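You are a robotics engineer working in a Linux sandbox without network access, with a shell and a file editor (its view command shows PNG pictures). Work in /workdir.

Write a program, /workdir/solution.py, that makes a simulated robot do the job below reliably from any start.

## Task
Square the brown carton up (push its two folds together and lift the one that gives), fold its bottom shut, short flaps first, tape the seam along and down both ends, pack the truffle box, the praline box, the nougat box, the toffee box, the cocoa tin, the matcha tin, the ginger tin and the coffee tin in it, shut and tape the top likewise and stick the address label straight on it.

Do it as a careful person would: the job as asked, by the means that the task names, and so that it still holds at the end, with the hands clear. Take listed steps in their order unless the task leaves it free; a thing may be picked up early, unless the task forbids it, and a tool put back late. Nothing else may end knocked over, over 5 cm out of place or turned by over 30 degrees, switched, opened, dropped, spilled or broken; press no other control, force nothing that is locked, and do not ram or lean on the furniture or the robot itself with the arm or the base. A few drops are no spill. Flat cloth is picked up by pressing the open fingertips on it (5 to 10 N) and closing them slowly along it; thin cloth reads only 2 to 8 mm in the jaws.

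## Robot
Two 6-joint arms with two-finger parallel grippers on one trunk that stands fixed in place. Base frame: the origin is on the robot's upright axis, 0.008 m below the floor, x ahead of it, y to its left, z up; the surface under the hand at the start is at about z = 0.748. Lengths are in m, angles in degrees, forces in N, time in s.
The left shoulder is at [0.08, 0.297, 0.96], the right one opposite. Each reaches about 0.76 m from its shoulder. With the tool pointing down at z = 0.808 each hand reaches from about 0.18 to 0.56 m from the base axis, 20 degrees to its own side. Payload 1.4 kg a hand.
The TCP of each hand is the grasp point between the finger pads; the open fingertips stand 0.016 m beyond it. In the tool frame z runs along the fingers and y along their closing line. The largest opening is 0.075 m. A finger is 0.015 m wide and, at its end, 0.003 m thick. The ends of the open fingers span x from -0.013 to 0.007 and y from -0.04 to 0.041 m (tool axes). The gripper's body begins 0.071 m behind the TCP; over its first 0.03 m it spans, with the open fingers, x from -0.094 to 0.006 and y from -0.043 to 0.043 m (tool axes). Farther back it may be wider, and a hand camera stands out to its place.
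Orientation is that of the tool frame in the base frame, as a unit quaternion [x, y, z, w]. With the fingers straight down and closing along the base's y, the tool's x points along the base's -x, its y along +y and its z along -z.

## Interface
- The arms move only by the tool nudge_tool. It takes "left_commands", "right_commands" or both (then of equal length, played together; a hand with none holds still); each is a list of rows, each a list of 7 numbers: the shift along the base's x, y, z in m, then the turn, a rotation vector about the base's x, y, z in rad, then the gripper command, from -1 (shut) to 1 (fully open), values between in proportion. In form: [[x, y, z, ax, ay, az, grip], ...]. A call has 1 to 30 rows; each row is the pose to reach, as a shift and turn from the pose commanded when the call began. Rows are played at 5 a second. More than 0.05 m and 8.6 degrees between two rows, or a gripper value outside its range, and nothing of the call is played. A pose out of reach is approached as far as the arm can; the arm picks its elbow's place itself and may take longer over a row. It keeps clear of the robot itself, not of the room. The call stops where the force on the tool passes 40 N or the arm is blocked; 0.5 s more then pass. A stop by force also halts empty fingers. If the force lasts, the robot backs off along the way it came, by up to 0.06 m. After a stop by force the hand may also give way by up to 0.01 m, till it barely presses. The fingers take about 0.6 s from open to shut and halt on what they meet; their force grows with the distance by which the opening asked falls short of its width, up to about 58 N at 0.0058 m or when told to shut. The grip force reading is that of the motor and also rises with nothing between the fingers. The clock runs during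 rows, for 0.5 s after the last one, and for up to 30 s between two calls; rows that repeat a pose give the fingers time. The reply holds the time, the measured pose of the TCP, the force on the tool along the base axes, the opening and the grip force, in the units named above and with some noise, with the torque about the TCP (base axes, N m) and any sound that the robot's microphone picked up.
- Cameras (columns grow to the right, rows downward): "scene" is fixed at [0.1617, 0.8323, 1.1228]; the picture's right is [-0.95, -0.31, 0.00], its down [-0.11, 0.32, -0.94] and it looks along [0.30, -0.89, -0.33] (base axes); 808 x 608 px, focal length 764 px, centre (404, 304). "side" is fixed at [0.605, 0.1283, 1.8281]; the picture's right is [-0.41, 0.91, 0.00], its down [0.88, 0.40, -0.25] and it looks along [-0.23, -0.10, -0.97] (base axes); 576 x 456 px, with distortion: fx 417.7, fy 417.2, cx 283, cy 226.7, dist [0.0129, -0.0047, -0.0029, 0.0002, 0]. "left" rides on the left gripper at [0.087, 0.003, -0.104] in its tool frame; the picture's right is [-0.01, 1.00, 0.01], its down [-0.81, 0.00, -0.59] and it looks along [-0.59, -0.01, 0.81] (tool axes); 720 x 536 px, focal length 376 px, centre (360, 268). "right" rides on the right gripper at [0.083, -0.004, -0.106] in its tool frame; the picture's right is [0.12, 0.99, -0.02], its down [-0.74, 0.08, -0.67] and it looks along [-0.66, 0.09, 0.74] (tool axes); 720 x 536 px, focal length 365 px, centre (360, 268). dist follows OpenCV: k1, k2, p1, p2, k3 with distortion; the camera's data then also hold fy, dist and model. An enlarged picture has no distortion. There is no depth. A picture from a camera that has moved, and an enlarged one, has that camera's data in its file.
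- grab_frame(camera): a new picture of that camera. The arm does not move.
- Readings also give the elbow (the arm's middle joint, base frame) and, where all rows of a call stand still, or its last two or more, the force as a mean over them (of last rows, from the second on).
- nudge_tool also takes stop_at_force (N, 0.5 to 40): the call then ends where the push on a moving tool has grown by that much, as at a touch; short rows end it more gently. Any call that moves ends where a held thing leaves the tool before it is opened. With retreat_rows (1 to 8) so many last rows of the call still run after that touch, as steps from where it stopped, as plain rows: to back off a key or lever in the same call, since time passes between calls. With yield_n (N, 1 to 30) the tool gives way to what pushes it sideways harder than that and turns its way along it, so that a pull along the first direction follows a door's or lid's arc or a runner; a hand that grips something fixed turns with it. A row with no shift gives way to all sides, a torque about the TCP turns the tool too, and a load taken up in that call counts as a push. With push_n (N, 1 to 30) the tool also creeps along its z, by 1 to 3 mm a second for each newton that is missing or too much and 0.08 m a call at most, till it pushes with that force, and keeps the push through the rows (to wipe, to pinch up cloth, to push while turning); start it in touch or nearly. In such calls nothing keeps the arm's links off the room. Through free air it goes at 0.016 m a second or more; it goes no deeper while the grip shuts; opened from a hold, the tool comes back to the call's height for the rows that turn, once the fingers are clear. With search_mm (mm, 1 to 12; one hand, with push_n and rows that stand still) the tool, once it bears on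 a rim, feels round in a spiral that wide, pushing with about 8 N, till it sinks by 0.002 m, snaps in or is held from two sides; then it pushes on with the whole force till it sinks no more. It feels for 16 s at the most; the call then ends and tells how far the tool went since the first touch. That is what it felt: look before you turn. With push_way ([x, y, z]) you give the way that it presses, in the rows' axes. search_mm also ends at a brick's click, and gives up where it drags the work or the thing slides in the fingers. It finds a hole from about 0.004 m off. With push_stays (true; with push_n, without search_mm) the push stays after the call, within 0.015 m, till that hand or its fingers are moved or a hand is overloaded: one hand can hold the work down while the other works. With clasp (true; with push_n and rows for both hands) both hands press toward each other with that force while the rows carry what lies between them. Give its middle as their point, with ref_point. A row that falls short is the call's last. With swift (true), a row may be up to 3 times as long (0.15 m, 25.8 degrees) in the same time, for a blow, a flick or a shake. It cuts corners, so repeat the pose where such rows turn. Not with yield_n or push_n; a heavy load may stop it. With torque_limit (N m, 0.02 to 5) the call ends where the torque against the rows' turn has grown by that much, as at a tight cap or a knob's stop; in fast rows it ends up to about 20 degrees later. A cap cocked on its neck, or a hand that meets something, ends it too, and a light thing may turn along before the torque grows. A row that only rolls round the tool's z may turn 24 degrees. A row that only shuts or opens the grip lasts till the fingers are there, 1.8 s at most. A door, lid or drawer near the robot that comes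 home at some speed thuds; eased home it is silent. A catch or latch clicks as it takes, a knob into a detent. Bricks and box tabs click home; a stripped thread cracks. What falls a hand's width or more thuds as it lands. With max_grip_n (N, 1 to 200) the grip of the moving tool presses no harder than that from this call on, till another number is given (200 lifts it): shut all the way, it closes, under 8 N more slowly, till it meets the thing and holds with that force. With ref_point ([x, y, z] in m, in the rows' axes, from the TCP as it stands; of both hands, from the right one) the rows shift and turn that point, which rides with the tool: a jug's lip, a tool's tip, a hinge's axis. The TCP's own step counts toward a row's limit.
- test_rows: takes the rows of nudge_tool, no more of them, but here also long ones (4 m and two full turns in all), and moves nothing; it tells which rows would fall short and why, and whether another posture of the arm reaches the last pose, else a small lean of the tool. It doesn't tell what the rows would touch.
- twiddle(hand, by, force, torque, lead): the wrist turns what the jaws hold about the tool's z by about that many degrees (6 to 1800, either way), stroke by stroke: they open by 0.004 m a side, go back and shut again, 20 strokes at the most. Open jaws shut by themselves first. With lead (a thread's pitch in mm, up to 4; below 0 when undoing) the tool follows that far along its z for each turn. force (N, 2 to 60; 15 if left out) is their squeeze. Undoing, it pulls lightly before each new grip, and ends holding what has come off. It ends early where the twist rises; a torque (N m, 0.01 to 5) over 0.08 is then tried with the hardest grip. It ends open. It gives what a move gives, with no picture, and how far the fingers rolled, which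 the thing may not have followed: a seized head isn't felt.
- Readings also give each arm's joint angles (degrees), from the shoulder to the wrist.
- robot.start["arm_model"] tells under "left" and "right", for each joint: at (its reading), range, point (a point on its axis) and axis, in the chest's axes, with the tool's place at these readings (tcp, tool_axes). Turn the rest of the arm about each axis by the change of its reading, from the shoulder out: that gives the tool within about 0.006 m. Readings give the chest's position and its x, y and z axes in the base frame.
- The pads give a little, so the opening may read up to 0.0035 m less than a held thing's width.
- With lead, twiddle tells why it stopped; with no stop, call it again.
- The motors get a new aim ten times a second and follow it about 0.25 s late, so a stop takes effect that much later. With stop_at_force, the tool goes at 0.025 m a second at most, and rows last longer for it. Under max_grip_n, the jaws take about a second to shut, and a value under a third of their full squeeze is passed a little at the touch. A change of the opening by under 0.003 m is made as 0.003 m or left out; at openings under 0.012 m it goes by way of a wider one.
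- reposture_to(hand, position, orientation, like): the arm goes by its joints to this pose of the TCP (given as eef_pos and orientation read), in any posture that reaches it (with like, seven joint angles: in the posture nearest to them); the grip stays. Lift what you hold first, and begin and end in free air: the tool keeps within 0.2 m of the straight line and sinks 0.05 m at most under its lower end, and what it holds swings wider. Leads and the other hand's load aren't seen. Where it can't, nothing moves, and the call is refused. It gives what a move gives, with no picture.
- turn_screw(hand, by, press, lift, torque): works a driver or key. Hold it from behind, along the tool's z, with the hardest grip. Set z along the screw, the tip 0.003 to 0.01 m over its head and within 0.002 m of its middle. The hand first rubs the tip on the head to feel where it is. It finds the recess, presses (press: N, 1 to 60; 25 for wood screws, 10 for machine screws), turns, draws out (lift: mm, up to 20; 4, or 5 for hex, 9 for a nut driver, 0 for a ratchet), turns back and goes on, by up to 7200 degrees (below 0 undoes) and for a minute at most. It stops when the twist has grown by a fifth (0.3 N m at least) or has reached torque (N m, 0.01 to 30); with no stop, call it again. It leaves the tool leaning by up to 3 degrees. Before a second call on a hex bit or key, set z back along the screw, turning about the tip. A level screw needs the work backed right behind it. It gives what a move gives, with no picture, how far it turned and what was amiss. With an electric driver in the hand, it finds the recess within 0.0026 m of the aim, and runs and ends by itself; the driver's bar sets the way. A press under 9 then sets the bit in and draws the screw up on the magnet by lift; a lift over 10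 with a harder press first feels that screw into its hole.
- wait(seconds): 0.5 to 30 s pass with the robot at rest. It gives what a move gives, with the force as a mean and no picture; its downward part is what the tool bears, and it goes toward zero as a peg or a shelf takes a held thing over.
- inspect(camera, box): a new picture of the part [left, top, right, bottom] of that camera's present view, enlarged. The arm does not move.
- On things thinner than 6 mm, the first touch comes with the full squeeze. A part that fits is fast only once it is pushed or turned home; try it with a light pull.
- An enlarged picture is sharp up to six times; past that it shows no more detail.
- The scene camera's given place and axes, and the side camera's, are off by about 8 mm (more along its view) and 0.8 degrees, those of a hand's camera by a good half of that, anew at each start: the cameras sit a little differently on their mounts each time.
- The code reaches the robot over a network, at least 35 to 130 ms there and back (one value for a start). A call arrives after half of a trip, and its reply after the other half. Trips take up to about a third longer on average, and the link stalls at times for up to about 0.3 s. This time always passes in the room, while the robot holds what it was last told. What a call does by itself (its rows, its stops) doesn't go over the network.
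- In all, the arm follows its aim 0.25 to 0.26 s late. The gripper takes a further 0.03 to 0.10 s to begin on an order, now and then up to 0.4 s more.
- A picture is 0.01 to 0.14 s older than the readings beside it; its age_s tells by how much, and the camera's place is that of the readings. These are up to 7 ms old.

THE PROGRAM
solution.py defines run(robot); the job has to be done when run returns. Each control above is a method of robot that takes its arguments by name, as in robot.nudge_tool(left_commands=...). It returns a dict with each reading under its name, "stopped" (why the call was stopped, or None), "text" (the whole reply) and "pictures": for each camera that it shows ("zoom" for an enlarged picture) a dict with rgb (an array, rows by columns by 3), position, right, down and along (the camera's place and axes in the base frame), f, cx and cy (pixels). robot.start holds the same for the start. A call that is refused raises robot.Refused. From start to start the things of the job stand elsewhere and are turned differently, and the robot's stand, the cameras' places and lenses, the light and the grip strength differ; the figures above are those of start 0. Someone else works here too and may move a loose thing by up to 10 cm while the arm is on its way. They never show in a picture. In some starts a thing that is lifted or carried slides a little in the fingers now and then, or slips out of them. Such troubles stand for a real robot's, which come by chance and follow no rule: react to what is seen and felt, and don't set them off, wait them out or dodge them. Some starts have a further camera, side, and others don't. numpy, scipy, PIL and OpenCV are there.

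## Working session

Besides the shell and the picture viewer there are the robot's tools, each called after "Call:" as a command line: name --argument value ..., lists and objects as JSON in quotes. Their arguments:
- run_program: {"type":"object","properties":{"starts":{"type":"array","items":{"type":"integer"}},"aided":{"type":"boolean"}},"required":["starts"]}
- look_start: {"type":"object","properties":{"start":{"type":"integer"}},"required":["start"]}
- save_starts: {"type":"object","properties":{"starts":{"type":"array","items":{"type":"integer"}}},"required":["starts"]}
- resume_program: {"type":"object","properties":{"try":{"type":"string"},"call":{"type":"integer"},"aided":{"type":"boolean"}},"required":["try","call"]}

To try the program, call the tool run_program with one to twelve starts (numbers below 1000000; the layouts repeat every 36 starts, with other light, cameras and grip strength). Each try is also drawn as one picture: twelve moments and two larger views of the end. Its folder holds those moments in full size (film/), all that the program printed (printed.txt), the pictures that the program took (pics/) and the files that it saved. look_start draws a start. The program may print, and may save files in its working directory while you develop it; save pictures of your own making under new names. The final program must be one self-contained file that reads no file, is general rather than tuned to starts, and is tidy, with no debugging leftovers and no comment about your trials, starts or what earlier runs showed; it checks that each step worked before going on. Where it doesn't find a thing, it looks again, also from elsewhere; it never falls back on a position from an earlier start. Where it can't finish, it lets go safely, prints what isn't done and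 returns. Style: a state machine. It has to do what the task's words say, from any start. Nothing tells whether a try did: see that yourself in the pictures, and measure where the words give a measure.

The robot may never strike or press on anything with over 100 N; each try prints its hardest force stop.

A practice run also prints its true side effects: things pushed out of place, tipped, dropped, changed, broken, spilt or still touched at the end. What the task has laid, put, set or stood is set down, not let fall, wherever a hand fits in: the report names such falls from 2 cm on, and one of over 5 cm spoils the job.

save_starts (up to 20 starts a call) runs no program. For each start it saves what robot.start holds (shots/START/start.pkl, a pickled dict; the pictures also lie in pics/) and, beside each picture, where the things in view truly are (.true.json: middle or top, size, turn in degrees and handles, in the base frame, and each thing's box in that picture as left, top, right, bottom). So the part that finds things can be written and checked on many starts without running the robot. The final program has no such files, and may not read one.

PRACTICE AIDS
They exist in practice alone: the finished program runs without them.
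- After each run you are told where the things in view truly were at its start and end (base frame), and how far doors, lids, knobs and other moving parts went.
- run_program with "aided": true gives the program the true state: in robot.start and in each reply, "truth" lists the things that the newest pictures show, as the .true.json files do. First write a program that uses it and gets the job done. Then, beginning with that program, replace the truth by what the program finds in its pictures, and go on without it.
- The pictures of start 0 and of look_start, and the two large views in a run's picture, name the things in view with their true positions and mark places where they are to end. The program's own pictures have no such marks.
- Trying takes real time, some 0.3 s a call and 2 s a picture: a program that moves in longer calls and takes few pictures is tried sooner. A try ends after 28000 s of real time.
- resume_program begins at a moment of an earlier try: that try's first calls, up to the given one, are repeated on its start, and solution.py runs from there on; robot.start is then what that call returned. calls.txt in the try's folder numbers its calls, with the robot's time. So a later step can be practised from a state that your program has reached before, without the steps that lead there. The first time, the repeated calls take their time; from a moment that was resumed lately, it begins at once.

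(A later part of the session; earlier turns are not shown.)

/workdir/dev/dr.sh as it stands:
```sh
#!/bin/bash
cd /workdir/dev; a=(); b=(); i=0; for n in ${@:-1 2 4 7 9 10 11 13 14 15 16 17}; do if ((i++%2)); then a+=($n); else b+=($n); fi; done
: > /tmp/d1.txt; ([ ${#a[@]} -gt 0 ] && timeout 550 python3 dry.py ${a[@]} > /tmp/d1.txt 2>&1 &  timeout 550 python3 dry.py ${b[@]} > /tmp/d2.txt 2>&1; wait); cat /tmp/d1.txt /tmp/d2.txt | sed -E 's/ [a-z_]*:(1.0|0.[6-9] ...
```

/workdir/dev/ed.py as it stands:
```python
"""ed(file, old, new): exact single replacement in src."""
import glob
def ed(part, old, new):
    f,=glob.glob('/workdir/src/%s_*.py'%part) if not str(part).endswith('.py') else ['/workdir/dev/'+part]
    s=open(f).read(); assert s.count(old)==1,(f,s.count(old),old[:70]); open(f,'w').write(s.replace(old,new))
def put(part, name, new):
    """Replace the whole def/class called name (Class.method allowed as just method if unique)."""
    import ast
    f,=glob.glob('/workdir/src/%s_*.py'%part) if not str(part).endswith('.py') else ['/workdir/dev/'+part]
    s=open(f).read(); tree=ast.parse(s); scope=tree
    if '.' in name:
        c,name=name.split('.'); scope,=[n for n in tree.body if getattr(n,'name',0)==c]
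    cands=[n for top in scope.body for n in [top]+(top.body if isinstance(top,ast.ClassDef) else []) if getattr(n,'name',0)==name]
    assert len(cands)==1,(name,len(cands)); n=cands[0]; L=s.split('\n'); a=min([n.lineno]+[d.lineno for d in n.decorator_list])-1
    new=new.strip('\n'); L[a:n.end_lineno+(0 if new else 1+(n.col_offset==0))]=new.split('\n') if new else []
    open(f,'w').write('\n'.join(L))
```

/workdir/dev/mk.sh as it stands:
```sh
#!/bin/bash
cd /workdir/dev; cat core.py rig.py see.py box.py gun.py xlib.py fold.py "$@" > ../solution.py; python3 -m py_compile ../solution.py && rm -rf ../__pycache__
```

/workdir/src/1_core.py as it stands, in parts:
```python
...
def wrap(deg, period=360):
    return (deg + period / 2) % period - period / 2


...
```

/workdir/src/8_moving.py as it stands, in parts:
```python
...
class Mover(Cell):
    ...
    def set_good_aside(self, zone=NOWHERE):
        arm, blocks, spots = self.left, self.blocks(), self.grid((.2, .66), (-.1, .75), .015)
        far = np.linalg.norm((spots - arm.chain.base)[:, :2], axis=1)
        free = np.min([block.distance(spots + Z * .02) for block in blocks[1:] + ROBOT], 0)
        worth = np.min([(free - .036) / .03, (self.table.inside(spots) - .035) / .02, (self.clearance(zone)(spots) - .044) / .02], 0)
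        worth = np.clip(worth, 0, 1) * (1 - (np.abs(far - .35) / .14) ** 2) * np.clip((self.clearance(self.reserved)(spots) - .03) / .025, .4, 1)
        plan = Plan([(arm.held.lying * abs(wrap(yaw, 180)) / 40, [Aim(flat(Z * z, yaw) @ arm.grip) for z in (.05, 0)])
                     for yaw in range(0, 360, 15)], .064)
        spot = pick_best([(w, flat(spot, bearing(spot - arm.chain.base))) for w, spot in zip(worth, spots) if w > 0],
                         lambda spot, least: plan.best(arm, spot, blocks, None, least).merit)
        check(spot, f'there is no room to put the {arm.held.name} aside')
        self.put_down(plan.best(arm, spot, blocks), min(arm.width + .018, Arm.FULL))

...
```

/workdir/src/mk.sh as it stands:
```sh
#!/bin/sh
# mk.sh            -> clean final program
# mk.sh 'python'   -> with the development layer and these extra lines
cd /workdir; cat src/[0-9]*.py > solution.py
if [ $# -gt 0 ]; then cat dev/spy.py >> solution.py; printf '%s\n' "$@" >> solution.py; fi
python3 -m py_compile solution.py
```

Call:
resume_program --try "081_start3" --call 166 --aided true

```text
start 3: the program ran to its end; ended at 531 s after 136 calls; force stops 0; side effects: none; picture: runs/082_start3/film.png
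truly, at the start (base frame, m): brown carton middle [0.409, 0.085, 0.734], turned -81.0 degrees; truffle box middle [0.626, 0.345, 0.75], turned 70.0 degrees; brown carton inside top [0.365, 0.078, 0.816], turned -81.0 degrees; praline box middle [0.269, 0.316, 0.75], turned 162.0 degrees; nougat box middle [0.471, 0.382, 0.75], turned 169.0 degrees; toffee box middle [0.553, 0.255, 0.75], turned 14.0 degrees; cocoa tin middle [0.37, 0.435, 0.751], turned -123.0 degrees; matcha tin middle [0.364, 0.245, 0.751], turned -71.0 degrees; ginger tin middle [0.467, 0.528, 0.751], turned 21.0 degrees; coffee tin middle [0.461, 0.279, 0.751], turned 153.0 degrees; address label middle [0.402, -0.404, 0.808], turned -118.0 degrees; brown carton front bottom flap middle [0.319, 0.07, 0.734], turned to 0.0 degrees (shut 90.0, open 0.0); brown carton left bottom flap middle [0.317, 0.106, 0.741], turned to 0.0 degrees (shut 90.0, open 0.0); brown carton back bottom flap middle [0.344, -0.087, 0.744], turned to 0.0 degrees (shut 90.0, open 0.0); brown carton right bottom flap middle [0.354, -0.121, 0.737], turned to -0.0 degrees (shut 90.0, open 0.0); brown carton left wall middle [0.403, 0.12, 0.741], turned to 2.0 degrees (shut 90.0, open 0.0)
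truly, at the end (base frame, m): brown carton middle [0.409, 0.085, 0.734], turned -81.0 degrees; truffle box middle [0.375, 0.564, 0.755], turned 143.0 degrees; brown carton inside top [0.365, 0.078, 0.816], turned -81.0 degrees; praline box middle [0.249, 0.569, 0.755], turned -97.0 degrees; nougat box middle [0.453, 0.288, 0.755], turned 89.0 degrees; toffee box middle [0.29, 0.274, 0.75], turned 39.0 degrees; cocoa tin middle [0.305, 0.374, 0.751], turned 91.0 degrees; matcha tin middle [0.321, 0.5, 0.756], turned -60.0 degrees; ginger tin middle [0.396, 0.453, 0.751], turned -167.0 degrees; coffee tin middle [0.381, 0.336, 0.751], turned -174.0 degrees; address label middle [0.402, -0.404, 0.808], turned -118.0 degrees; brown carton right bottom flap middle [0.354, -0.121, 0.737], turned to -0.0 degrees (shut 90.0, open 0.0); brown carton right wall middle [0.44, -0.108, 0.737], turned to 2.0 degrees (shut 90.0, open 0.0); red tape gun middle [0.542, -0.23, 0.761], turned -11.0 degrees; brown carton back bottom flap middle [0.344, -0.087, 0.744], turned to 0.0 degrees (shut 90.0, open 0.0); brown carton back wall middle [0.435, -0.073, 0.744], turned to 178.0 degrees (shut 90.0, open 0.0)
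truly, parts that move: brown carton front bottom flap turns from 90 (shut) to 0 (open) degrees: 0 at the start, 0 to 0 on the way, 0 at the end; brown carton left bottom flap turns from 90 (shut) to 0 (open) degrees: 0 at the start, 0 to 0 on the way, 0 at the end; brown carton back bottom flap turns from 90 (shut) to 0 (open) degrees: 0 at the start, 0 to 0 on the way, 0 at the end; brown carton right bottom flap turns from 90 (shut) to 0 (open) degrees: -0 at the start, -0 to -0 on the way, -0 at the end; brown carton left wall turns from 90 (shut) to 0 (open) degrees: 2 at the start, 2 to 2 on the way, 2 at the end; brown carton back wall turns from 90 (shut) to 0 (open) degrees: 178 at the start, 178 to 178 on the way, 178 at the end; brown carton left top flap turns from 90 (shut) to 0 (open) degrees: 0 at the start, 0 to 0 on the way, 0 at the end; brown carton back top flap turns from 90 (shut) to 0 (open) degrees: 0 at the start, 0 to 0 on the way, 0 at the end
done 0 {} 302
```

```bash
cd /workdir; cat runs/082_start3/log.txt
```

```text
resumed 081_start3 166.0
toffee box True (298,263,734) 126.83779630468695
  #176 toffee box off (4,-1) 0
  -> False (303,276,734) -50.9517929994758 0
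coffee tin True (409,301,734) 158.43914586950143
  #197 coffee tin off (4,2) 0
  -> False (395,335,734) 95.48819301716068 0
cocoa tin True (330,377,735) -112.78906016417986
  #217 cocoa tin off (5,2) 0
  -> False (318,378,734) -43.01449301524078 0
nougat box True (449,393,734) 134.49416285521716
  #238 nougat box off (4,0) -1
  -> True (467,289,734) -1.4843747564636953 90
  #252 nougat box off (4,1) -0
  -> True (468,289,734) -1.3357035745739416 90
  -> True (468,290,734) -1.4461871707256007 90
  not found ginger tin
ginger tin True (390,450,734) -155.8166565564662
  #291 ginger tin off (6,3) 0
  -> False (410,456,734) 128.77119967004143 0
Not done: squaring the carton, folding its bottom, taping its bottom, packing the goods, folding its top, taping its top, sticking the label on.
```

```bash
cd /workdir; dev/q <<'E'
from ed import *
ed(8,"arm.held.lying * abs(wrap(yaw, 180)) / 40","arm.held.lying * abs(yaw - 180) / 30")
E
sed -n '/^class Plan/,/^def pick_best/p' src/6_plans.py; time dev/dr.sh 2>&1 | cut -c1-200 | tail -14; src/mk.sh "def UNTIL(job): return sum(job.failures.values())>6 or job.n>1600"
```

```text
class Plan:
    """All the ways (a cost and aims each) in which a hand could do a step, in a frame that is placed later."""

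    def __init__(self, ways, opening=0, near=(), load=None):
        costs, self.ways = zip(*ways)
        self.P, self.R = (np.array([[getattr(aim.pose, part) for aim in way] for way in self.ways]) for part in 'pR')
        self.hand, self.near = hand_balls(opening), near
        room = np.ones(len(costs))
        for block in near:
            centres = self.P[:, :, None] + self.hand[:, :3] @ self.R.swapaxes(2, 3)
            room = np.minimum(room, ease((block.distance(centres) - self.hand[:, 3])[..., 8:].min((1, 2))))
        self.kept = np.flatnonzero(room > 0)
        self.P, self.R, self.room, self.worth = (k[self.kept] for k in (self.P, self.R, room, np.exp(-np.array(costs))))
        self.hand = self.hand if load is None else np.vstack([self.hand, load])

    def best(self, arm, frames, blocks, other=None, least=0.):
        """The best way for an arm, with the plan's frame in one place or in one for each aim."""
        frames = frames if isinstance(frames, list) else [frames] * self.P.shape[1]
        p, R = np.array([f.p for f in frames]), np.array([f.R for f in frames])
        Q, margin = arm.chain.solve_all(((R @ self.P[..., None])[..., 0] + p).reshape(-1, 3), (R @ self.R).reshape(-1, 3, 3))
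        Q, bound = Q.reshape(-1, len(frames), 6), np.minimum(margin.reshape(-1, len(frames)).min(1) / 16, self.room)
        order, space, chosen = np.argsort(-bound * self.worth), Space(arm.chain, self.hand, blocks, other), None
        for start in range(0, len(order), 12):
            some = order[start:start + 12]
            if bound[some[0]] * self.worth[some[0]] <= least:
                break
            gaps = space.gaps(Q[some].reshape(-1, 6)).reshape(len(some), -1).min(1)
            centres, radii = arm.chain.balls(Q[some].reshape(-1, 6), NOWHERE)
            centres = (centres.reshape(len(some), len(frames), -1, 3) - p[:, None]) @ R
            for block in self.near:
                gaps = np.minimum(gaps, (block.distance(centres) - radii).min((1, 2)))
            merits = np.minimum(bound[some], ease(gaps)) * self.worth[some]
            if merits.max() > least:
                least, chosen = float(merits.max()), self.ways[self.kept[some[merits.argmax()]]]
        return Step(least, arm, [aim.within(f) for aim, f in zip(chosen, frames)], self.hand) if chosen else Step()


def finest(steps):
    return max(steps, key=lambda step: step.merit)


def pick_best(choices, merit, enough=1.):
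2 ok cpu 24 sim 1682 g g g GUN1(.29,-.58,20) square:.3 S(.46,.14,-98) C(.41,.15,-98) C(.45,-.13,-47) g g g g D g S(.46,-.13,-77) C(.43,.03,-120) pack:.3 C(.48,-.13,-47) S(.49,-.07,-47)
7 ok cpu 19 sim 1579 g g GUN1(.34,-.71,20) C(.43,-.13,-47) g g g S(.43,-.13,-77) C(.40,.03,-120) set_up:.4 pack:.3 C(.48,-.13,-47)
10 ok cpu 21 sim 1638 g g g g GUN1(.44,-.65,20) square:.1 C(.43,-.13,-47) g g S(.43,-.13,-77) C(.42,.05,-120) set_up:.3 pack:.3 C(.48,-.13,-47) S(.49,-.10,-47)
13 ok cpu 18 sim 1582 g g GUN1(.43,-.65,20) prepare:.5/3s C(.48,-.13,-47) g g g g D g S(.49,-.13,-77) C(.46,.05,-120) pack:.3 C(.48,-.13,-47)
15 ok cpu 18 sim 1587 g GUN1(.44,-.65,20) square:.4 C(.48,-.13,-47) g g g D g g D g S(.49,-.13,-77) C(.46,.05,-120) pack:.3 C(.48,-.13,-47)
17 ok cpu 17 sim 1560 g GUN1(.42,-.53,36) square:.3 C(.43,-.13,-47) g g S(.43,-.13,-77) C(.42,.05,-120) set_up:.3 pack:.3 C(.48,-.13,-47) S(.43,-.07,-47) return_gun:.5
1 ok cpu 22 sim 1581 g GUN1(.37,-.67,28) C(.45,-.13,-47) g g g D g S(.46,-.13,-77) C(.43,.05,-120) pack:.3 C(.48,-.13,-47)
4 ok cpu 21 sim 1588 g g g GUN1(.25,-.60,4) S(.37,.14,-84) C(.32,.13,-84) C(.43,-.13,-47) stand:.5 g S(.43,-.13,-77) C(.42,.05,-120) set_up:.3 pack:.3 C(.48,-.13,-47) S(.46,-.10,-47)
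9 ok cpu 26 sim 1640 g g g N D GUN1(.32,-.70,20) C(.43,-.13,-47) S(.43,-.13,-77) C(.40,.02,-120) set_up:.5 g pack:.3 C(.48,-.13,-47) S(.46,-.16,-62) S(.46,-.16,-92)
11 ok cpu 18 sim 1561 g g GUN1(.48,-.46,44) square:.4 C(.45,-.13,-47) g g g g gather:.4 S(.46,-.13,-77) C(.43,.05,-120) pack:.3 C(.48,-.13,-47)
14 ok cpu 18 sim 1587 g g g g g GUN1(.50,-.59,-108) S(.40,.02,-95) C(.35,.02,-95) C(.43,-.13,-47) g S(.43,-.13,-77) C(.42,.05,-120) set_up:.3 pack:.3 C(.48,-.13,-47)
16 ok cpu 15 sim 1553 g g GUN1(.44,-.59,28) square:.3 C(.43,-.13,-47) g g C(.40,.04,-107) set_up:.5 pack:.2 C(.48,-.13,-47) S(.46,-.04,-47) return_gun:.5
real	2m2.494s
user	3m58.253s
sys	0m0.464s
```

Call:
run_program --starts '[0,1,5,6,8,9,12,13]' --aided true

```text
start 0: the program ran to its end; ended at 2049 s after 1324 calls; force stops 0; side effects: none; picture: runs/083_start0/film.png
truly, at the start (base frame, m): brown carton middle [0.387, 0.045, 0.749], turned -89.0 degrees; truffle box middle [0.423, 0.257, 0.766], turned -152.0 degrees; brown carton inside top [0.343, 0.044, 0.831], turned -89.0 degrees; praline box middle [0.328, 0.382, 0.766], turned 79.0 degrees; nougat box middle [0.602, 0.26, 0.766], turned 83.0 degrees; toffee box middle [0.51, 0.197, 0.766], turned -107.0 degrees; cocoa tin middle [0.322, 0.272, 0.766], turned 84.0 degrees; matcha tin middle [0.476, 0.336, 0.766], turned -6.0 degrees; ginger tin middle [0.392, 0.38, 0.766], turned 173.0 degrees; coffee tin middle [0.311, 0.206, 0.766], turned 79.0 degrees; address label middle [0.366, -0.559, 0.823], turned -68.0 degrees; brown carton back bottom flap middle [0.3, -0.117, 0.759], turned to 0.0 degrees (shut 90.0, open 0.0); brown carton front bottom flap middle [0.296, 0.043, 0.749], turned to 0.0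 degrees (shut 90.0, open 0.0); brown carton left bottom flap middle [0.299, 0.078, 0.756], turned to 0.0 degrees (shut 90.0, open 0.0); brown carton back wall middle [0.391, -0.115, 0.759], turned to 178.0 degrees (shut 90.0, open 0.0); brown carton left wall middle [0.387, 0.08, 0.756], turned to 2.0 degrees (shut 90.0, open 0.0)
truly, at the end (base frame, m): brown carton middle [0.507, -0.075, 0.8], turned -53.0 degrees; truffle box middle [0.41, -0.176, 0.771], turned 128.0 degrees; brown carton inside top [0.442, -0.125, 0.755], turned -53.0 degrees; praline box middle [0.379, -0.137, 0.772], turned -143.0 degrees; nougat box middle [0.469, -0.074, 0.772], turned -140.0 degrees; toffee box middle [0.514, -0.128, 0.773], turned 123.0 degrees; cocoa tin middle [0.422, -0.108, 0.772], turned 163.0 degrees; matcha tin middle [0.411, -0.156, 0.808], turned 48.0 degrees; ginger tin middle [0.457, -0.143, 0.772], turned 120.0 degrees; coffee tin middle [0.477, -0.107, 0.808], turned -23.0 degrees; address label middle [0.366, -0.559, 0.823], turned -68.0 degrees; brown carton back top flap middle [0.377, -0.177, 0.891], turned to -0.7 degrees (shut 90.0, open 0.0); brown carton right top flap middle [0.489, -0.187, 0.854], turned to 79.9 degrees (shut 90.0, open 0.0); brown carton back wall middle [0.378, -0.176, 0.8], turned to 90.7 degrees (shut 90.0, open 0.0); brown carton left top flap middle [0.396, -0.065, 0.841], turned to 98.1 degrees (shut 90.0, open 0.0); brown carton front top flap middle [0.508, -0.074, 0.891], turned to -2.8 degrees (shut 90.0, open 0.0)
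truly, parts that move: brown carton back bottom flap turns from 90 (shut) to 0 (open) degrees: 0 at the start, -19.2 to 90.4 on the way, 90 at the end; brown carton front bottom flap turns from 90 (shut) to 0 (open) degrees: 0 at the start, -1.5 to 90.3 on the way, 90.1 at the end; brown carton left bottom flap turns from 90 (shut) to 0 (open) degrees: 0 at the start, 0 to 157.1 on the way, 89.7 at the end; brown carton back wall turns from 90 (shut) to 0 (open) degrees: 178 at the start, 85.8 to 178 on the way, 90.7 at the end; brown carton left wall turns from 90 (shut) to 0 (open) degrees: 2 at the start, 2 to 128.6 on the way, 89.3 at the end; brown carton back top flap turns from 90 (shut) to 0 (open) degrees: 0 at the start, -0.7 to 11.7 on the way, -0.7 at the end; brown carton right wall turns from 90 (shut) to 0 (open) degrees: 2 at the start, 2 to 134.5 on the way, 88.8 at the end; brown carton right bottom flap turns from 90 (shut) to 0 (open) degrees: -0 at the start, -0.5 to 161.5 on the way, 89.7 at the end
done 4 {('pack', 3, 6): 1, ('fold', 4, 8): 6} 1324

start 1: the program ran to its end; ended at 1863 s after 1243 calls; force stops 0; side effects: none; picture: runs/083_start1/film.png
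truly, at the start (base frame, m): brown carton middle [0.449, 0.033, 0.741], turned -77.0 degrees; truffle box middle [0.644, 0.073, 0.757], turned 122.0 degrees; brown carton inside top [0.406, 0.023, 0.823], turned -77.0 degrees; praline box middle [0.416, 0.324, 0.757], turned 47.0 degrees; nougat box middle [0.547, 0.418, 0.757], turned -84.0 degrees; toffee box middle [0.671, 0.206, 0.757], turned -5.0 degrees; cocoa tin middle [0.755, 0.239, 0.758], turned -164.0 degrees; matcha tin middle [0.541, 0.311, 0.758], turned -94.0 degrees; ginger tin middle [0.357, 0.407, 0.758], turned -153.0 degrees; coffee tin middle [0.512, 0.193, 0.758], turned 143.0 degrees; address label middle [0.443, -0.511, 0.814], turned -115.0 degrees; label feeder middle [0.473, -0.525, 0.777], turned -115.0 degrees; red tape gun middle [0.495, -0.345, 0.768], turned -4.0 degrees; brown carton right bottom flap middle [0.407, -0.177, 0.744], turned to -0.0 degrees (shut 90.0, open 0.0); brown carton back bottom flap middle [0.395, -0.143, 0.751], turned to 0.0 degrees (shut 90.0, open 0.0); brown carton left wall middle [0.442, 0.067, 0.748], turned to 2.0 degrees (shut 90.0, open 0.0)
truly, at the end (base frame, m): brown carton middle [0.554, -0.067, 0.792], turned -47.0 degrees; truffle box middle [0.555, -0.105, 0.763], turned 43.0 degrees; brown carton inside top [0.494, -0.123, 0.747], turned -47.0 degrees; praline box middle [0.52, -0.068, 0.763], turned 134.0 degrees; nougat box middle [0.47, -0.181, 0.763], turned -137.0 degrees; toffee box middle [0.437, -0.145, 0.763], turned 133.0 degrees; cocoa tin middle [0.528, -0.098, 0.8], turned 67.0 degrees; matcha tin middle [0.468, -0.151, 0.799], turned -91.0 degrees; ginger tin middle [0.477, -0.105, 0.764], turned -24.0 degrees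; coffee tin middle [0.514, -0.14, 0.764], turned 101.0 degrees; address label middle [0.443, -0.511, 0.814], turned -115.0 degrees; brown carton back top flap middle [0.438, -0.183, 0.883], turned to 0.4 degrees (shut 90.0, open 0.0); brown carton right top flap middle [0.549, -0.185, 0.855], turned to 65.3 degrees (shut 90.0, open 0.0); brown carton left top flap middle [0.445, -0.067, 0.847], turned to 78.1 degrees (shut 90.0, open 0.0); brown carton front top flap middle [0.555, -0.066, 0.883], turned to -3.1 degrees (shut 90.0, open 0.0); brown carton back wall middle [0.438, -0.183, 0.792], turned to 92.4 degrees (shut 90.0, open 0.0)
truly, parts that move: brown carton right bottom flap turns from 90 (shut) to 0 (open) degrees: -0 at the start, -0.1 to 161.8 on the way, 89.8 at the end; brown carton back bottom flap turns from 90 (shut) to 0 (open) degrees: 0 at the start, -12.2 to 90.3 on the way, 90 at the end; brown carton left wall turns from 90 (shut) to 0 (open) degrees: 2 at the start, 2 to 129.9 on the way, 87.6 at the end; brown carton front bottom flap turns from 90 (shut) to 0 (open) degrees: 0 at the start, -0.4 to 90.3 on the way, 90 at the end; brown carton back wall turns from 90 (shut) to 0 (open) degrees: 178 at the start, 85.9 to 178 on the way, 92.4 at the end; brown carton left bottom flap turns from 90 (shut) to 0 (open) degrees: 0 at the start, -0.1 to 154.7 on the way, 89.7 at the end; brown carton left top flap turns from 90 (shut) to 0 (open) degrees: 0 at the start, -0.1 to 132.5 on the way, 78.1 at the end; brown carton right wall turns from 90 (shut) to 0 (open) degrees: 2 at the start, 2 to 135 on the way, 87.6 at the end
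done 4 {('gather', 3, 0): 1, ('fold', 4, 8): 6} 1243

start 5: the program ran to its end; ended at 1750 s after 1078 calls; force stops 0; side effects: none; picture: runs/083_start5/film.png
truly, at the start (base frame, m): brown carton middle [0.413, 0.124, 0.743], turned -80.0 degrees; truffle box middle [0.667, 0.134, 0.759], turned -105.0 degrees; brown carton inside top [0.369, 0.117, 0.824], turned -80.0 degrees; praline box middle [0.439, 0.347, 0.759], turned 172.0 degrees; nougat box middle [0.626, 0.333, 0.759], turned -166.0 degrees; toffee box middle [0.535, 0.306, 0.759], turned 132.0 degrees; cocoa tin middle [0.518, 0.44, 0.759], turned -21.0 degrees; matcha tin middle [0.344, 0.298, 0.759], turned -44.0 degrees; ginger tin middle [0.368, 0.441, 0.759], turned -100.0 degrees; coffee tin middle [0.568, 0.549, 0.759], turned -145.0 degrees; address label middle [0.431, -0.444, 0.816], turned -85.0 degrees; brown carton back bottom flap middle [0.35, -0.049, 0.752], turned to 0.0 degrees (shut 90.0, open 0.0); brown carton front bottom flap middle [0.323, 0.109, 0.743], turned to 0.0 degrees (shut 90.0, open 0.0); brown carton right bottom flap middle [0.36, -0.083, 0.746], turned to -0.0 degrees (shut 90.0, open 0.0); brown carton left bottom flap middle [0.321, 0.144, 0.749], turned to 0.0 degrees (shut 90.0, open 0.0); brown carton back wall middle [0.44, -0.033, 0.752], turned to 178.0 degrees (shut 90.0, open 0.0)
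truly, at the end (base frame, m): brown carton middle [0.439, -0.164, 0.793], turned 132.0 degrees; truffle box middle [0.521, -0.049, 0.765], turned -46.0 degrees; brown carton inside top [0.499, -0.109, 0.749], turned 132.0 degrees; nougat box middle [0.557, -0.089, 0.765], turned 134.0 degrees; toffee box middle [0.472, -0.163, 0.765], turned 43.0 degrees; cocoa tin middle [0.468, -0.135, 0.801], turned -25.0 degrees; matcha tin middle [0.515, -0.123, 0.765], turned -92.0 degrees; ginger tin middle [0.478, -0.088, 0.765], turned 31.0 degrees; coffee tin middle [0.526, -0.076, 0.801], turned 120.0 degrees; address label middle [0.482, -0.134, 0.846], turned 31.0 degrees; label feeder middle [0.464, -0.441, 0.778], turned -85.0 degrees; brown carton front top flap middle [0.469, -0.137, 0.844], turned to 90.3 degrees (shut 90.0, open 0.0); red tape gun middle [0.563, -0.287, 0.77], turned 1.0 degrees; brown carton left top flap middle [0.547, -0.164, 0.837], turned to 94.1 degrees (shut 90.0, open 0.0); brown carton left wall middle [0.576, -0.193, 0.793], turned to 87.6 degrees (shut 90.0, open 0.0); brown carton front bottom flap middle [0.469, -0.137, 0.743], turned to 90.0 degrees (shut 90.0, open 0.0)
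truly, parts that move: brown carton back bottom flap turns from 90 (shut) to 0 (open) degrees: 0 at the start, -16 to 90.3 on the way, 90 at the end; brown carton front bottom flap turns from 90 (shut) to 0 (open) degrees: 0 at the start, -0.2 to 90.4 on the way, 90 at the end; brown carton right bottom flap turns from 90 (shut) to 0 (open) degrees: -0 at the start, -0.1 to 154.7 on the way, 89.7 at the end; brown carton left bottom flap turns from 90 (shut) to 0 (open) degrees: 0 at the start, -0.1 to 164.6 on the way, 89.7 at the end; brown carton back wall turns from 90 (shut) to 0 (open) degrees: 178 at the start, 85.4 to 178 on the way, 92.4 at the end; brown carton right wall turns from 90 (shut) to 0 (open) degrees: 2 at the start, 2 to 135 on the way, 87.6 at the end; brown carton right top flap turns from 90 (shut) to 0 (open) degrees: -0 at the start, -0 to 165.8 on the way, 96.8 at the end; brown carton left wall turns from 90 (shut) to 0 (open) degrees: 2 at the start, 2 to 135 on the way, 87.6 at the end
done 7 {('tape', 5, 8): 1} 1078

start 6: the program ran to its end; ended at 1813 s after 1107 calls; force stops 0; side effects: none; picture: runs/083_start6/film.png
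truly, at the start (base frame, m): brown carton middle [0.475, 0.042, 0.732], turned -93.0 degrees; truffle box middle [0.379, 0.253, 0.749], turned 99.0 degrees; brown carton inside top [0.43, 0.044, 0.814], turned -93.0 degrees; praline box middle [0.463, 0.225, 0.749], turned 119.0 degrees; nougat box middle [0.461, 0.377, 0.749], turned 124.0 degrees; toffee box middle [0.684, 0.054, 0.749], turned 64.0 degrees; cocoa tin middle [0.732, 0.276, 0.749], turned -48.0 degrees; matcha tin middle [0.421, 0.498, 0.749], turned -51.0 degrees; ginger tin middle [0.646, 0.256, 0.749], turned -78.0 degrees; coffee tin middle [0.509, 0.304, 0.749], turned 39.0 degrees; address label middle [0.41, -0.497, 0.806], turned -57.0 degrees; brown carton back bottom flap middle [0.375, -0.113, 0.742], turned to 0.0 degrees (shut 90.0, open 0.0); brown carton front bottom flap middle [0.383, 0.046, 0.732], turned to 0.0 degrees (shut 90.0, open 0.0); brown carton right bottom flap middle [0.377, -0.148, 0.735], turned to -0.0 degrees (shut 90.0, open 0.0); brown carton left bottom flap middle [0.389, 0.081, 0.739], turned to 0.0 degrees (shut 90.0, open 0.0); brown carton back wall middle [0.467, -0.118, 0.742], turned to 178.0 degrees (shut 90.0, open 0.0)
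truly, at the end (base frame, m): brown carton middle [0.448, -0.156, 0.783], turned 128.0 degrees; truffle box middle [0.448, -0.114, 0.755], turned -143.0 degrees; brown carton inside top [0.513, -0.106, 0.739], turned 128.0 degrees; praline box middle [0.579, -0.101, 0.756], turned 35.0 degrees; nougat box middle [0.481, -0.157, 0.754], turned 38.0 degrees; toffee box middle [0.54, -0.049, 0.755], turned 130.0 degrees; cocoa tin middle [0.481, -0.136, 0.791], turned -59.0 degrees; matcha tin middle [0.526, -0.124, 0.755], turned -97.0 degrees; ginger tin middle [0.494, -0.086, 0.755], turned 46.0 degrees; coffee tin middle [0.546, -0.084, 0.791], turned -95.0 degrees; address label middle [0.41, -0.497, 0.806], turned -57.0 degrees; brown carton front top flap middle [0.448, -0.157, 0.874], turned to -1.4 degrees (shut 90.0, open 0.0); brown carton right top flap middle [0.465, -0.043, 0.826], turned to 95.7 degrees (shut 90.0, open 0.0); brown carton back top flap middle [0.576, -0.05, 0.875], turned to -3.1 degrees (shut 90.0, open 0.0); brown carton right wall middle [0.44, -0.012, 0.783], turned to 88.1 degrees (shut 90.0, open 0.0); brown carton left top flap middle [0.558, -0.165, 0.837], turned to 80.2 degrees (shut 90.0, open 0.0)
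truly, parts that move: brown carton back bottom flap turns from 90 (shut) to 0 (open) degrees: 0 at the start, -16.3 to 90.3 on the way, 90 at the end; brown carton front bottom flap turns from 90 (shut) to 0 (open) degrees: 0 at the start, -0.2 to 90.4 on the way, 90 at the end; brown carton right bottom flap turns from 90 (shut) to 0 (open) degrees: -0 at the start, -0.1 to 153.9 on the way, 89.7 at the end; brown carton left bottom flap turns from 90 (shut) to 0 (open) degrees: 0 at the start, -0.5 to 160 on the way, 89.7 at the end; brown carton back wall turns from 90 (shut) to 0 (open) degrees: 178 at the start, 85.7 to 178 on the way, 92 at the end; brown carton right wall turns from 90 (shut) to 0 (open) degrees: 2 at the start, 2 to 127.3 on the way, 88.1 at the end; brown carton left wall turns from 90 (shut) to 0 (open) degrees: 2 at the start, 2 to 135 on the way, 88.1 at the end; brown carton left top flap turns from 90 (shut) to 0 (open) degrees: 0 at the start, -1 to 133.3 on the way, 80.2 at the end
done 4 {('prepare', 0, 0): 1, ('fold', 4, 8): 6} 1107

start 8: the program ran to its end; ended at 1345 s after 842 calls; force stops 0; side effects: order carton front top is still touched; picture: runs/083_start8/film.png
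truly, at the start (base frame, m): brown carton middle [0.399, 0.064, 0.74], turned -88.0 degrees; truffle box middle [0.6, 0.08, 0.756], turned -122.0 degrees; brown carton inside top [0.354, 0.063, 0.821], turned -88.0 degrees; praline box middle [0.437, 0.245, 0.756], turned 19.0 degrees; nougat box middle [0.423, 0.346, 0.756], turned 177.0 degrees; toffee box middle [0.564, 0.366, 0.756], turned -136.0 degrees; cocoa tin middle [0.559, 0.254, 0.756], turned 16.0 degrees; matcha tin middle [0.376, 0.425, 0.756], turned -114.0 degrees; ginger tin middle [0.499, 0.442, 0.756], turned -62.0 degrees; coffee tin middle [0.357, 0.261, 0.756], turned -71.0 degrees; address label middle [0.607, -0.437, 0.813], turned -118.0 degrees; brown carton back bottom flap middle [0.313, -0.099, 0.749], turned to 0.0 degrees (shut 90.0, open 0.0); brown carton front bottom flap middle [0.308, 0.061, 0.74], turned to 0.0 degrees (shut 90.0, open 0.0); brown carton left bottom flap middle [0.31, 0.096, 0.746], turned to 0.0 degrees (shut 90.0, open 0.0); brown carton back wall middle [0.404, -0.096, 0.749], turned to 178.0 degrees (shut 90.0, open 0.0); brown carton left wall middle [0.398, 0.099, 0.746], turned to 2.0 degrees (shut 90.0, open 0.0)
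truly, at the end (base frame, m): brown carton middle [0.432, -0.163, 0.79], turned 133.0 degrees; truffle box middle [0.547, -0.083, 0.762], turned 134.0 degrees; brown carton inside top [0.491, -0.107, 0.746], turned 133.0 degrees; praline box middle [0.511, -0.045, 0.762], turned -136.0 degrees; nougat box middle [0.426, -0.12, 0.763], turned 43.0 degrees; toffee box middle [0.462, -0.158, 0.761], turned 134.0 degrees; cocoa tin middle [0.464, -0.137, 0.798], turned 32.0 degrees; matcha tin middle [0.505, -0.123, 0.762], turned -160.0 degrees; ginger tin middle [0.515, -0.076, 0.798], turned 114.0 degrees; coffee tin middle [0.468, -0.082, 0.763], turned 63.0 degrees; address label middle [0.607, -0.437, 0.813], turned -118.0 degrees; brown carton left top flap middle [0.54, -0.161, 0.832], turned to 96.7 degrees (shut 90.0, open 0.0); brown carton left wall middle [0.569, -0.189, 0.79], turned to 87.6 degrees (shut 90.0, open 0.0); brown carton front top flap middle [0.443, -0.152, 0.878], turned to 22.8 degrees (shut 90.0, open 0.0); brown carton left bottom flap middle [0.54, -0.161, 0.743], turned to 89.7 degrees (shut 90.0, open 0.0); brown carton front bottom flap middle [0.461, -0.135, 0.74], turned to 90.0 degrees (shut 90.0, open 0.0)
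truly, parts that move: brown carton back bottom flap turns from 90 (shut) to 0 (open) degrees: 0 at the start, -19.3 to 90.3 on the way, 90 at the end; brown carton front bottom flap turns from 90 (shut) to 0 (open) degrees: 0 at the start, 0 to 90.4 on the way, 90 at the end; brown carton left bottom flap turns from 90 (shut) to 0 (open) degrees: 0 at the start, -0.2 to 159.7 on the way, 89.7 at the end; brown carton back wall turns from 90 (shut) to 0 (open) degrees: 178 at the start, 85 to 178 on the way, 92.4 at the end; brown carton left wall turns from 90 (shut) to 0 (open) degrees: 2 at the start, 2 to 135 on the way, 87.6 at the end; brown carton back top flap turns from 90 (shut) to 0 (open) degrees: 0 at the start, -1.5 to 0.6 on the way, -1.4 at the end; brown carton right bottom flap turns from 90 (shut) to 0 (open) degrees: -0 at the start, -0.1 to 155.4 on the way, 89.8 at the end; brown carton right wall turns from 90 (shut) to 0 (open) degrees: 2 at the start, 2 to 130.7 on the way, 87.6 at the end
done 4 {('pack', 3, 0): 1, ('fold', 4, 8): 6} 842

start 9: the program ran to its end; ended at 93 s after 120 calls; force stops 0; side effects: none; picture: runs/083_start9/film.png
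truly, at the start (base frame, m): brown carton middle [0.42, -0.068, 0.752], turned -89.0 degrees; truffle box middle [0.556, 0.215, 0.768], turned -83.0 degrees; brown carton inside top [0.375, -0.069, 0.833], turned -89.0 degrees; praline box middle [0.283, 0.191, 0.768], turned -64.0 degrees; nougat box middle [0.386, 0.247, 0.768], turned -11.0 degrees; toffee box middle [0.472, 0.273, 0.768], turned -108.0 degrees; cocoa tin middle [0.586, 0.105, 0.768], turned -70.0 degrees; matcha tin middle [0.595, -0.035, 0.768], turned 12.0 degrees; ginger tin middle [0.509, 0.153, 0.768], turned -55.0 degrees; coffee tin middle [0.303, 0.121, 0.768], turned 131.0 degrees; address label middle [0.215, -0.587, 0.825], turned -122.0 degrees; brown carton front bottom flap middle [0.329, -0.071, 0.752], turned to 0.0 degrees (shut 90.0, open 0.0); brown carton back bottom flap middle [0.333, -0.23, 0.761], turned to 0.0 degrees (shut 90.0, open 0.0); brown carton left bottom flap middle [0.332, -0.035, 0.758], turned to 0.0 degrees (shut 90.0, open 0.0); brown carton right bottom flap middle [0.337, -0.265, 0.754], turned to -0.0 degrees (shut 90.0, open 0.0); brown carton back wall middle [0.424, -0.228, 0.761], turned to 178.0 degrees (shut 90.0, open 0.0)
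truly, at the end (base frame, m): truffle box middle [0.556, 0.215, 0.768], turned -83.0 degrees; brown carton inside top [0.375, -0.069, 0.833], turned -89.0 degrees; praline box middle [0.283, 0.191, 0.768], turned -64.0 degrees; nougat box middle [0.386, 0.247, 0.768], turned -11.0 degrees; toffee box middle [0.472, 0.273, 0.768], turned -108.0 degrees; cocoa tin middle [0.586, 0.105, 0.768], turned -70.0 degrees; matcha tin middle [0.595, -0.035, 0.768], turned 12.0 degrees; ginger tin middle [0.509, 0.153, 0.768], turned -55.0 degrees; coffee tin middle [0.303, 0.121, 0.768], turned 131.0 degrees; address label middle [0.215, -0.587, 0.825], turned -122.0 degrees; brown carton back bottom flap middle [0.333, -0.23, 0.761], turned to 0.0 degrees (shut 90.0, open 0.0); brown carton back wall middle [0.424, -0.228, 0.761], turned to 178.0 degrees (shut 90.0, open 0.0); brown carton right bottom flap middle [0.337, -0.265, 0.754], turned to -0.0 degrees (shut 90.0, open 0.0); brown carton front bottom flap middle [0.329, -0.071, 0.752], turned to 0.0 degrees (shut 90.0, open 0.0); brown carton left bottom flap middle [0.332, -0.035, 0.758], turned to 0.0 degrees (shut 90.0, open 0.0); brown carton left wall middle [0.419, -0.033, 0.758], turned to 2.0 degrees (shut 90.0, open 0.0)
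truly, parts that move: brown carton front bottom flap turns from 90 (shut) to 0 (open) degrees: 0 at the start, 0 to 0 on the way, 0 at the end; brown carton back bottom flap turns from 90 (shut) to 0 (open) degrees: 0 at the start, 0 to 0 on the way, 0 at the end; brown carton left bottom flap turns from 90 (shut) to 0 (open) degrees: 0 at the start, 0 to 0 on the way, 0 at the end; brown carton right bottom flap turns from 90 (shut) to 0 (open) degrees: -0 at the start, -0 to -0 on the way, -0 at the end; brown carton back wall turns from 90 (shut) to 0 (open) degrees: 178 at the start, 178 to 178 on the way, 178 at the end; brown carton left wall turns from 90 (shut) to 0 (open) degrees: 2 at the start, 2 to 2 on the way, 2 at the end; brown carton right top flap turns from 90 (shut) to 0 (open) degrees: -0 at the start, -0 to -0 on the way, -0 at the end; brown carton back top flap turns from 90 (shut) to 0 (open) degrees: 0 at the start, 0 to 0 on the way, 0 at the end
done 0 {('survey', 0, 0): 6} 120

start 12: the program ran to its end; ended at 1824 s after 1141 calls; force stops 0; side effects: none; picture: runs/083_start12/film.png
truly, at the start (base frame, m): brown carton middle [0.379, 0.053, 0.742], turned -83.0 degrees; truffle box middle [0.455, 0.445, 0.759], turned -166.0 degrees; brown carton inside top [0.335, 0.047, 0.824], turned -83.0 degrees; praline box middle [0.591, 0.024, 0.759], turned -43.0 degrees; nougat box middle [0.401, 0.324, 0.759], turned -133.0 degrees; toffee box middle [0.54, 0.26, 0.759], turned 123.0 degrees; cocoa tin middle [0.328, 0.31, 0.759], turned -127.0 degrees; matcha tin middle [0.279, 0.258, 0.759], turned -133.0 degrees; ginger tin middle [0.392, 0.237, 0.759], turned -34.0 degrees; coffee tin middle [0.254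, 0.455, 0.759], turned -88.0 degrees; address label middle [0.4, -0.512, 0.816], turned -47.0 degrees; brown carton left bottom flap middle [0.288, 0.077, 0.749], turned to 0.0 degrees (shut 90.0, open 0.0); brown carton front bottom flap middle [0.288, 0.042, 0.742], turned to 0.0 degrees (shut 90.0, open 0.0); brown carton left wall middle [0.375, 0.088, 0.749], turned to 2.0 degrees (shut 90.0, open 0.0); brown carton back bottom flap middle [0.307, -0.117, 0.752], turned to 0.0 degrees (shut 90.0, open 0.0); brown carton back wall middle [0.398, -0.106, 0.752], turned to 178.0 degrees (shut 90.0, open 0.0)
truly, at the end (base frame, m): brown carton middle [0.433, -0.19, 0.793], turned 138.0 degrees; truffle box middle [0.562, -0.126, 0.766], turned 127.0 degrees; brown carton inside top [0.487, -0.13, 0.748], turned 138.0 degrees; praline box middle [0.508, -0.079, 0.764], turned 50.0 degrees; nougat box middle [0.429, -0.154, 0.765], turned -42.0 degrees; toffee box middle [0.469, -0.186, 0.764], turned 137.0 degrees; cocoa tin middle [0.522, -0.107, 0.801], turned 175.0 degrees; matcha tin middle [0.468, -0.118, 0.765], turned -47.0 degrees; ginger tin middle [0.46, -0.163, 0.801], turned 92.0 degrees; coffee tin middle [0.511, -0.144, 0.765], turned 159.0 degrees; address label middle [0.4, -0.512, 0.816], turned -47.0 degrees; red tape gun middle [0.288, -0.342, 0.77], turned -69.0 degrees; brown carton right top flap middle [0.431, -0.08, 0.833], turned to 99.2 degrees (shut 90.0, open 0.0); brown carton right wall middle [0.402, -0.052, 0.793], turned to 90.9 degrees (shut 90.0, open 0.0); brown carton front top flap middle [0.46, -0.16, 0.844], turned to 90.2 degrees (shut 90.0, open 0.0); brown carton back top flap middle [0.517, -0.101, 0.844], turned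 to 90.3 degrees (shut 90.0, open 0.0)
truly, parts that move: brown carton left bottom flap turns from 90 (shut) to 0 (open) degrees: 0 at the start, -0.6 to 161.7 on the way, 89.7 at the end; brown carton front bottom flap turns from 90 (shut) to 0 (open) degrees: 0 at the start, 0 to 90.4 on the way, 90 at the end; brown carton left wall turns from 90 (shut) to 0 (open) degrees: 2 at the start, 2 to 135 on the way, 90.9 at the end; brown carton back bottom flap turns from 90 (shut) to 0 (open) degrees: 0 at the start, -16.9 to 90.3 on the way, 90 at the end; brown carton back wall turns from 90 (shut) to 0 (open) degrees: 178 at the start, 85.8 to 178 on the way, 89.1 at the end; brown carton right bottom flap turns from 90 (shut) to 0 (open) degrees: -0 at the start, -0.1 to 157.4 on the way, 89.7 at the end; brown carton right wall turns from 90 (shut) to 0 (open) degrees: 2 at the start, 2 to 126.3 on the way, 90.9 at the end; brown carton back top flap turns from 90 (shut) to 0 (open) degrees: 0 at the start, -13.9 to 90.3 on the way, 90.3 at the end
done 5 {('pack', 3, 0): 1, ('pack', 3, 2): 1, ('tape', 5, 8): 5} 1141

start 13: the program ran to its end; ended at 1888 s after 1139 calls; force stops 0; side effects: none; picture: runs/083_start13/film.png
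truly, at the start (base frame, m): brown carton middle [0.472, 0.016, 0.739], turned -73.0 degrees; truffle box middle [0.499, 0.23, 0.755], turned -81.0 degrees; brown carton inside top [0.43, 0.003, 0.821], turned -73.0 degrees; praline box middle [0.59, 0.281, 0.755], turned 136.0 degrees; nougat box middle [0.77, 0.293, 0.755], turned -176.0 degrees; toffee box middle [0.419, 0.4, 0.755], turned -65.0 degrees; cocoa tin middle [0.416, 0.32, 0.756], turned 113.0 degrees; matcha tin middle [0.372, 0.225, 0.756], turned 33.0 degrees; ginger tin middle [0.636, 0.391, 0.756], turned -43.0 degrees; coffee tin middle [0.685, 0.083, 0.756], turned -105.0 degrees; address label middle [0.48, -0.481, 0.813], turned -77.0 degrees; brown carton left bottom flap middle [0.378, 0.024, 0.746], turned to 0.0 degrees (shut 90.0, open 0.0); brown carton front bottom flap middle [0.385, -0.011, 0.739], turned to 0.0 degrees (shut 90.0, open 0.0); brown carton back bottom flap middle [0.432, -0.164, 0.749], turned to 0.0 degrees (shut 90.0, open 0.0); brown carton left wall middle [0.462, 0.049, 0.746], turned to 2.0 degrees (shut 90.0, open 0.0); brown carton right bottom flap middle [0.446, -0.196, 0.742], turned to -0.0 degrees (shut 90.0, open 0.0)
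truly, at the end (base frame, m): brown carton middle [0.536, -0.078, 0.79], turned -47.0 degrees; truffle box middle [0.453, -0.192, 0.761], turned -137.0 degrees; brown carton inside top [0.476, -0.133, 0.745], turned -47.0 degrees; praline box middle [0.54, -0.119, 0.762], turned 134.0 degrees; nougat box middle [0.42, -0.156, 0.762], turned -137.0 degrees; toffee box middle [0.502, -0.078, 0.761], turned 45.0 degrees; cocoa tin middle [0.462, -0.117, 0.762], turned -118.0 degrees; matcha tin middle [0.509, -0.105, 0.798], turned -61.0 degrees; ginger tin middle [0.497, -0.151, 0.762], turned -98.0 degrees; coffee tin middle [0.449, -0.162, 0.798], turned 5.0 degrees; address label middle [0.44, -0.163, 0.842], turned 44.0 degrees; label feeder middle [0.512, -0.474, 0.775], turned -77.0 degrees; brown carton back wall middle [0.421, -0.193, 0.79], turned to 92.4 degrees (shut 90.0, open 0.0); brown carton back top flap middle [0.451, -0.166, 0.84], turned to 90.4 degrees (shut 90.0, open 0.0); brown carton right top flap middle [0.529, -0.193, 0.832], turned to 96.1 degrees (shut 90.0, open 0.0); red tape gun middle [0.552, -0.321, 0.766], turned 22.0 degrees
truly, parts that move: brown carton left bottom flap turns from 90 (shut) to 0 (open) degrees: 0 at the start, -0.1 to 155.6 on the way, 89.7 at the end; brown carton front bottom flap turns from 90 (shut) to 0 (open) degrees: 0 at the start, -1.4 to 90.3 on the way, 90 at the end; brown carton back bottom flap turns from 90 (shut) to 0 (open) degrees: 0 at the start, -18.2 to 90.3 on the way, 89.9 at the end; brown carton left wall turns from 90 (shut) to 0 (open) degrees: 2 at the start, 2 to 128.4 on the way, 87.6 at the end; brown carton right bottom flap turns from 90 (shut) to 0 (open) degrees: -0 at the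 start, -0.5 to 163.3 on the way, 89.7 at the end; brown carton back wall turns from 90 (shut) to 0 (open) degrees: 178 at the start, 85.3 to 178 on the way, 92.4 at the end; brown carton right wall turns from 90 (shut) to 0 (open) degrees: 2 at the start, 2 to 135 on the way, 87.6 at the end; brown carton left top flap turns from 90 (shut) to 0 (open) degrees: 0 at the start, -0.7 to 165.4 on the way, 95.9 at the end
done 7 {('tape', 5, 8): 3} 1139
```

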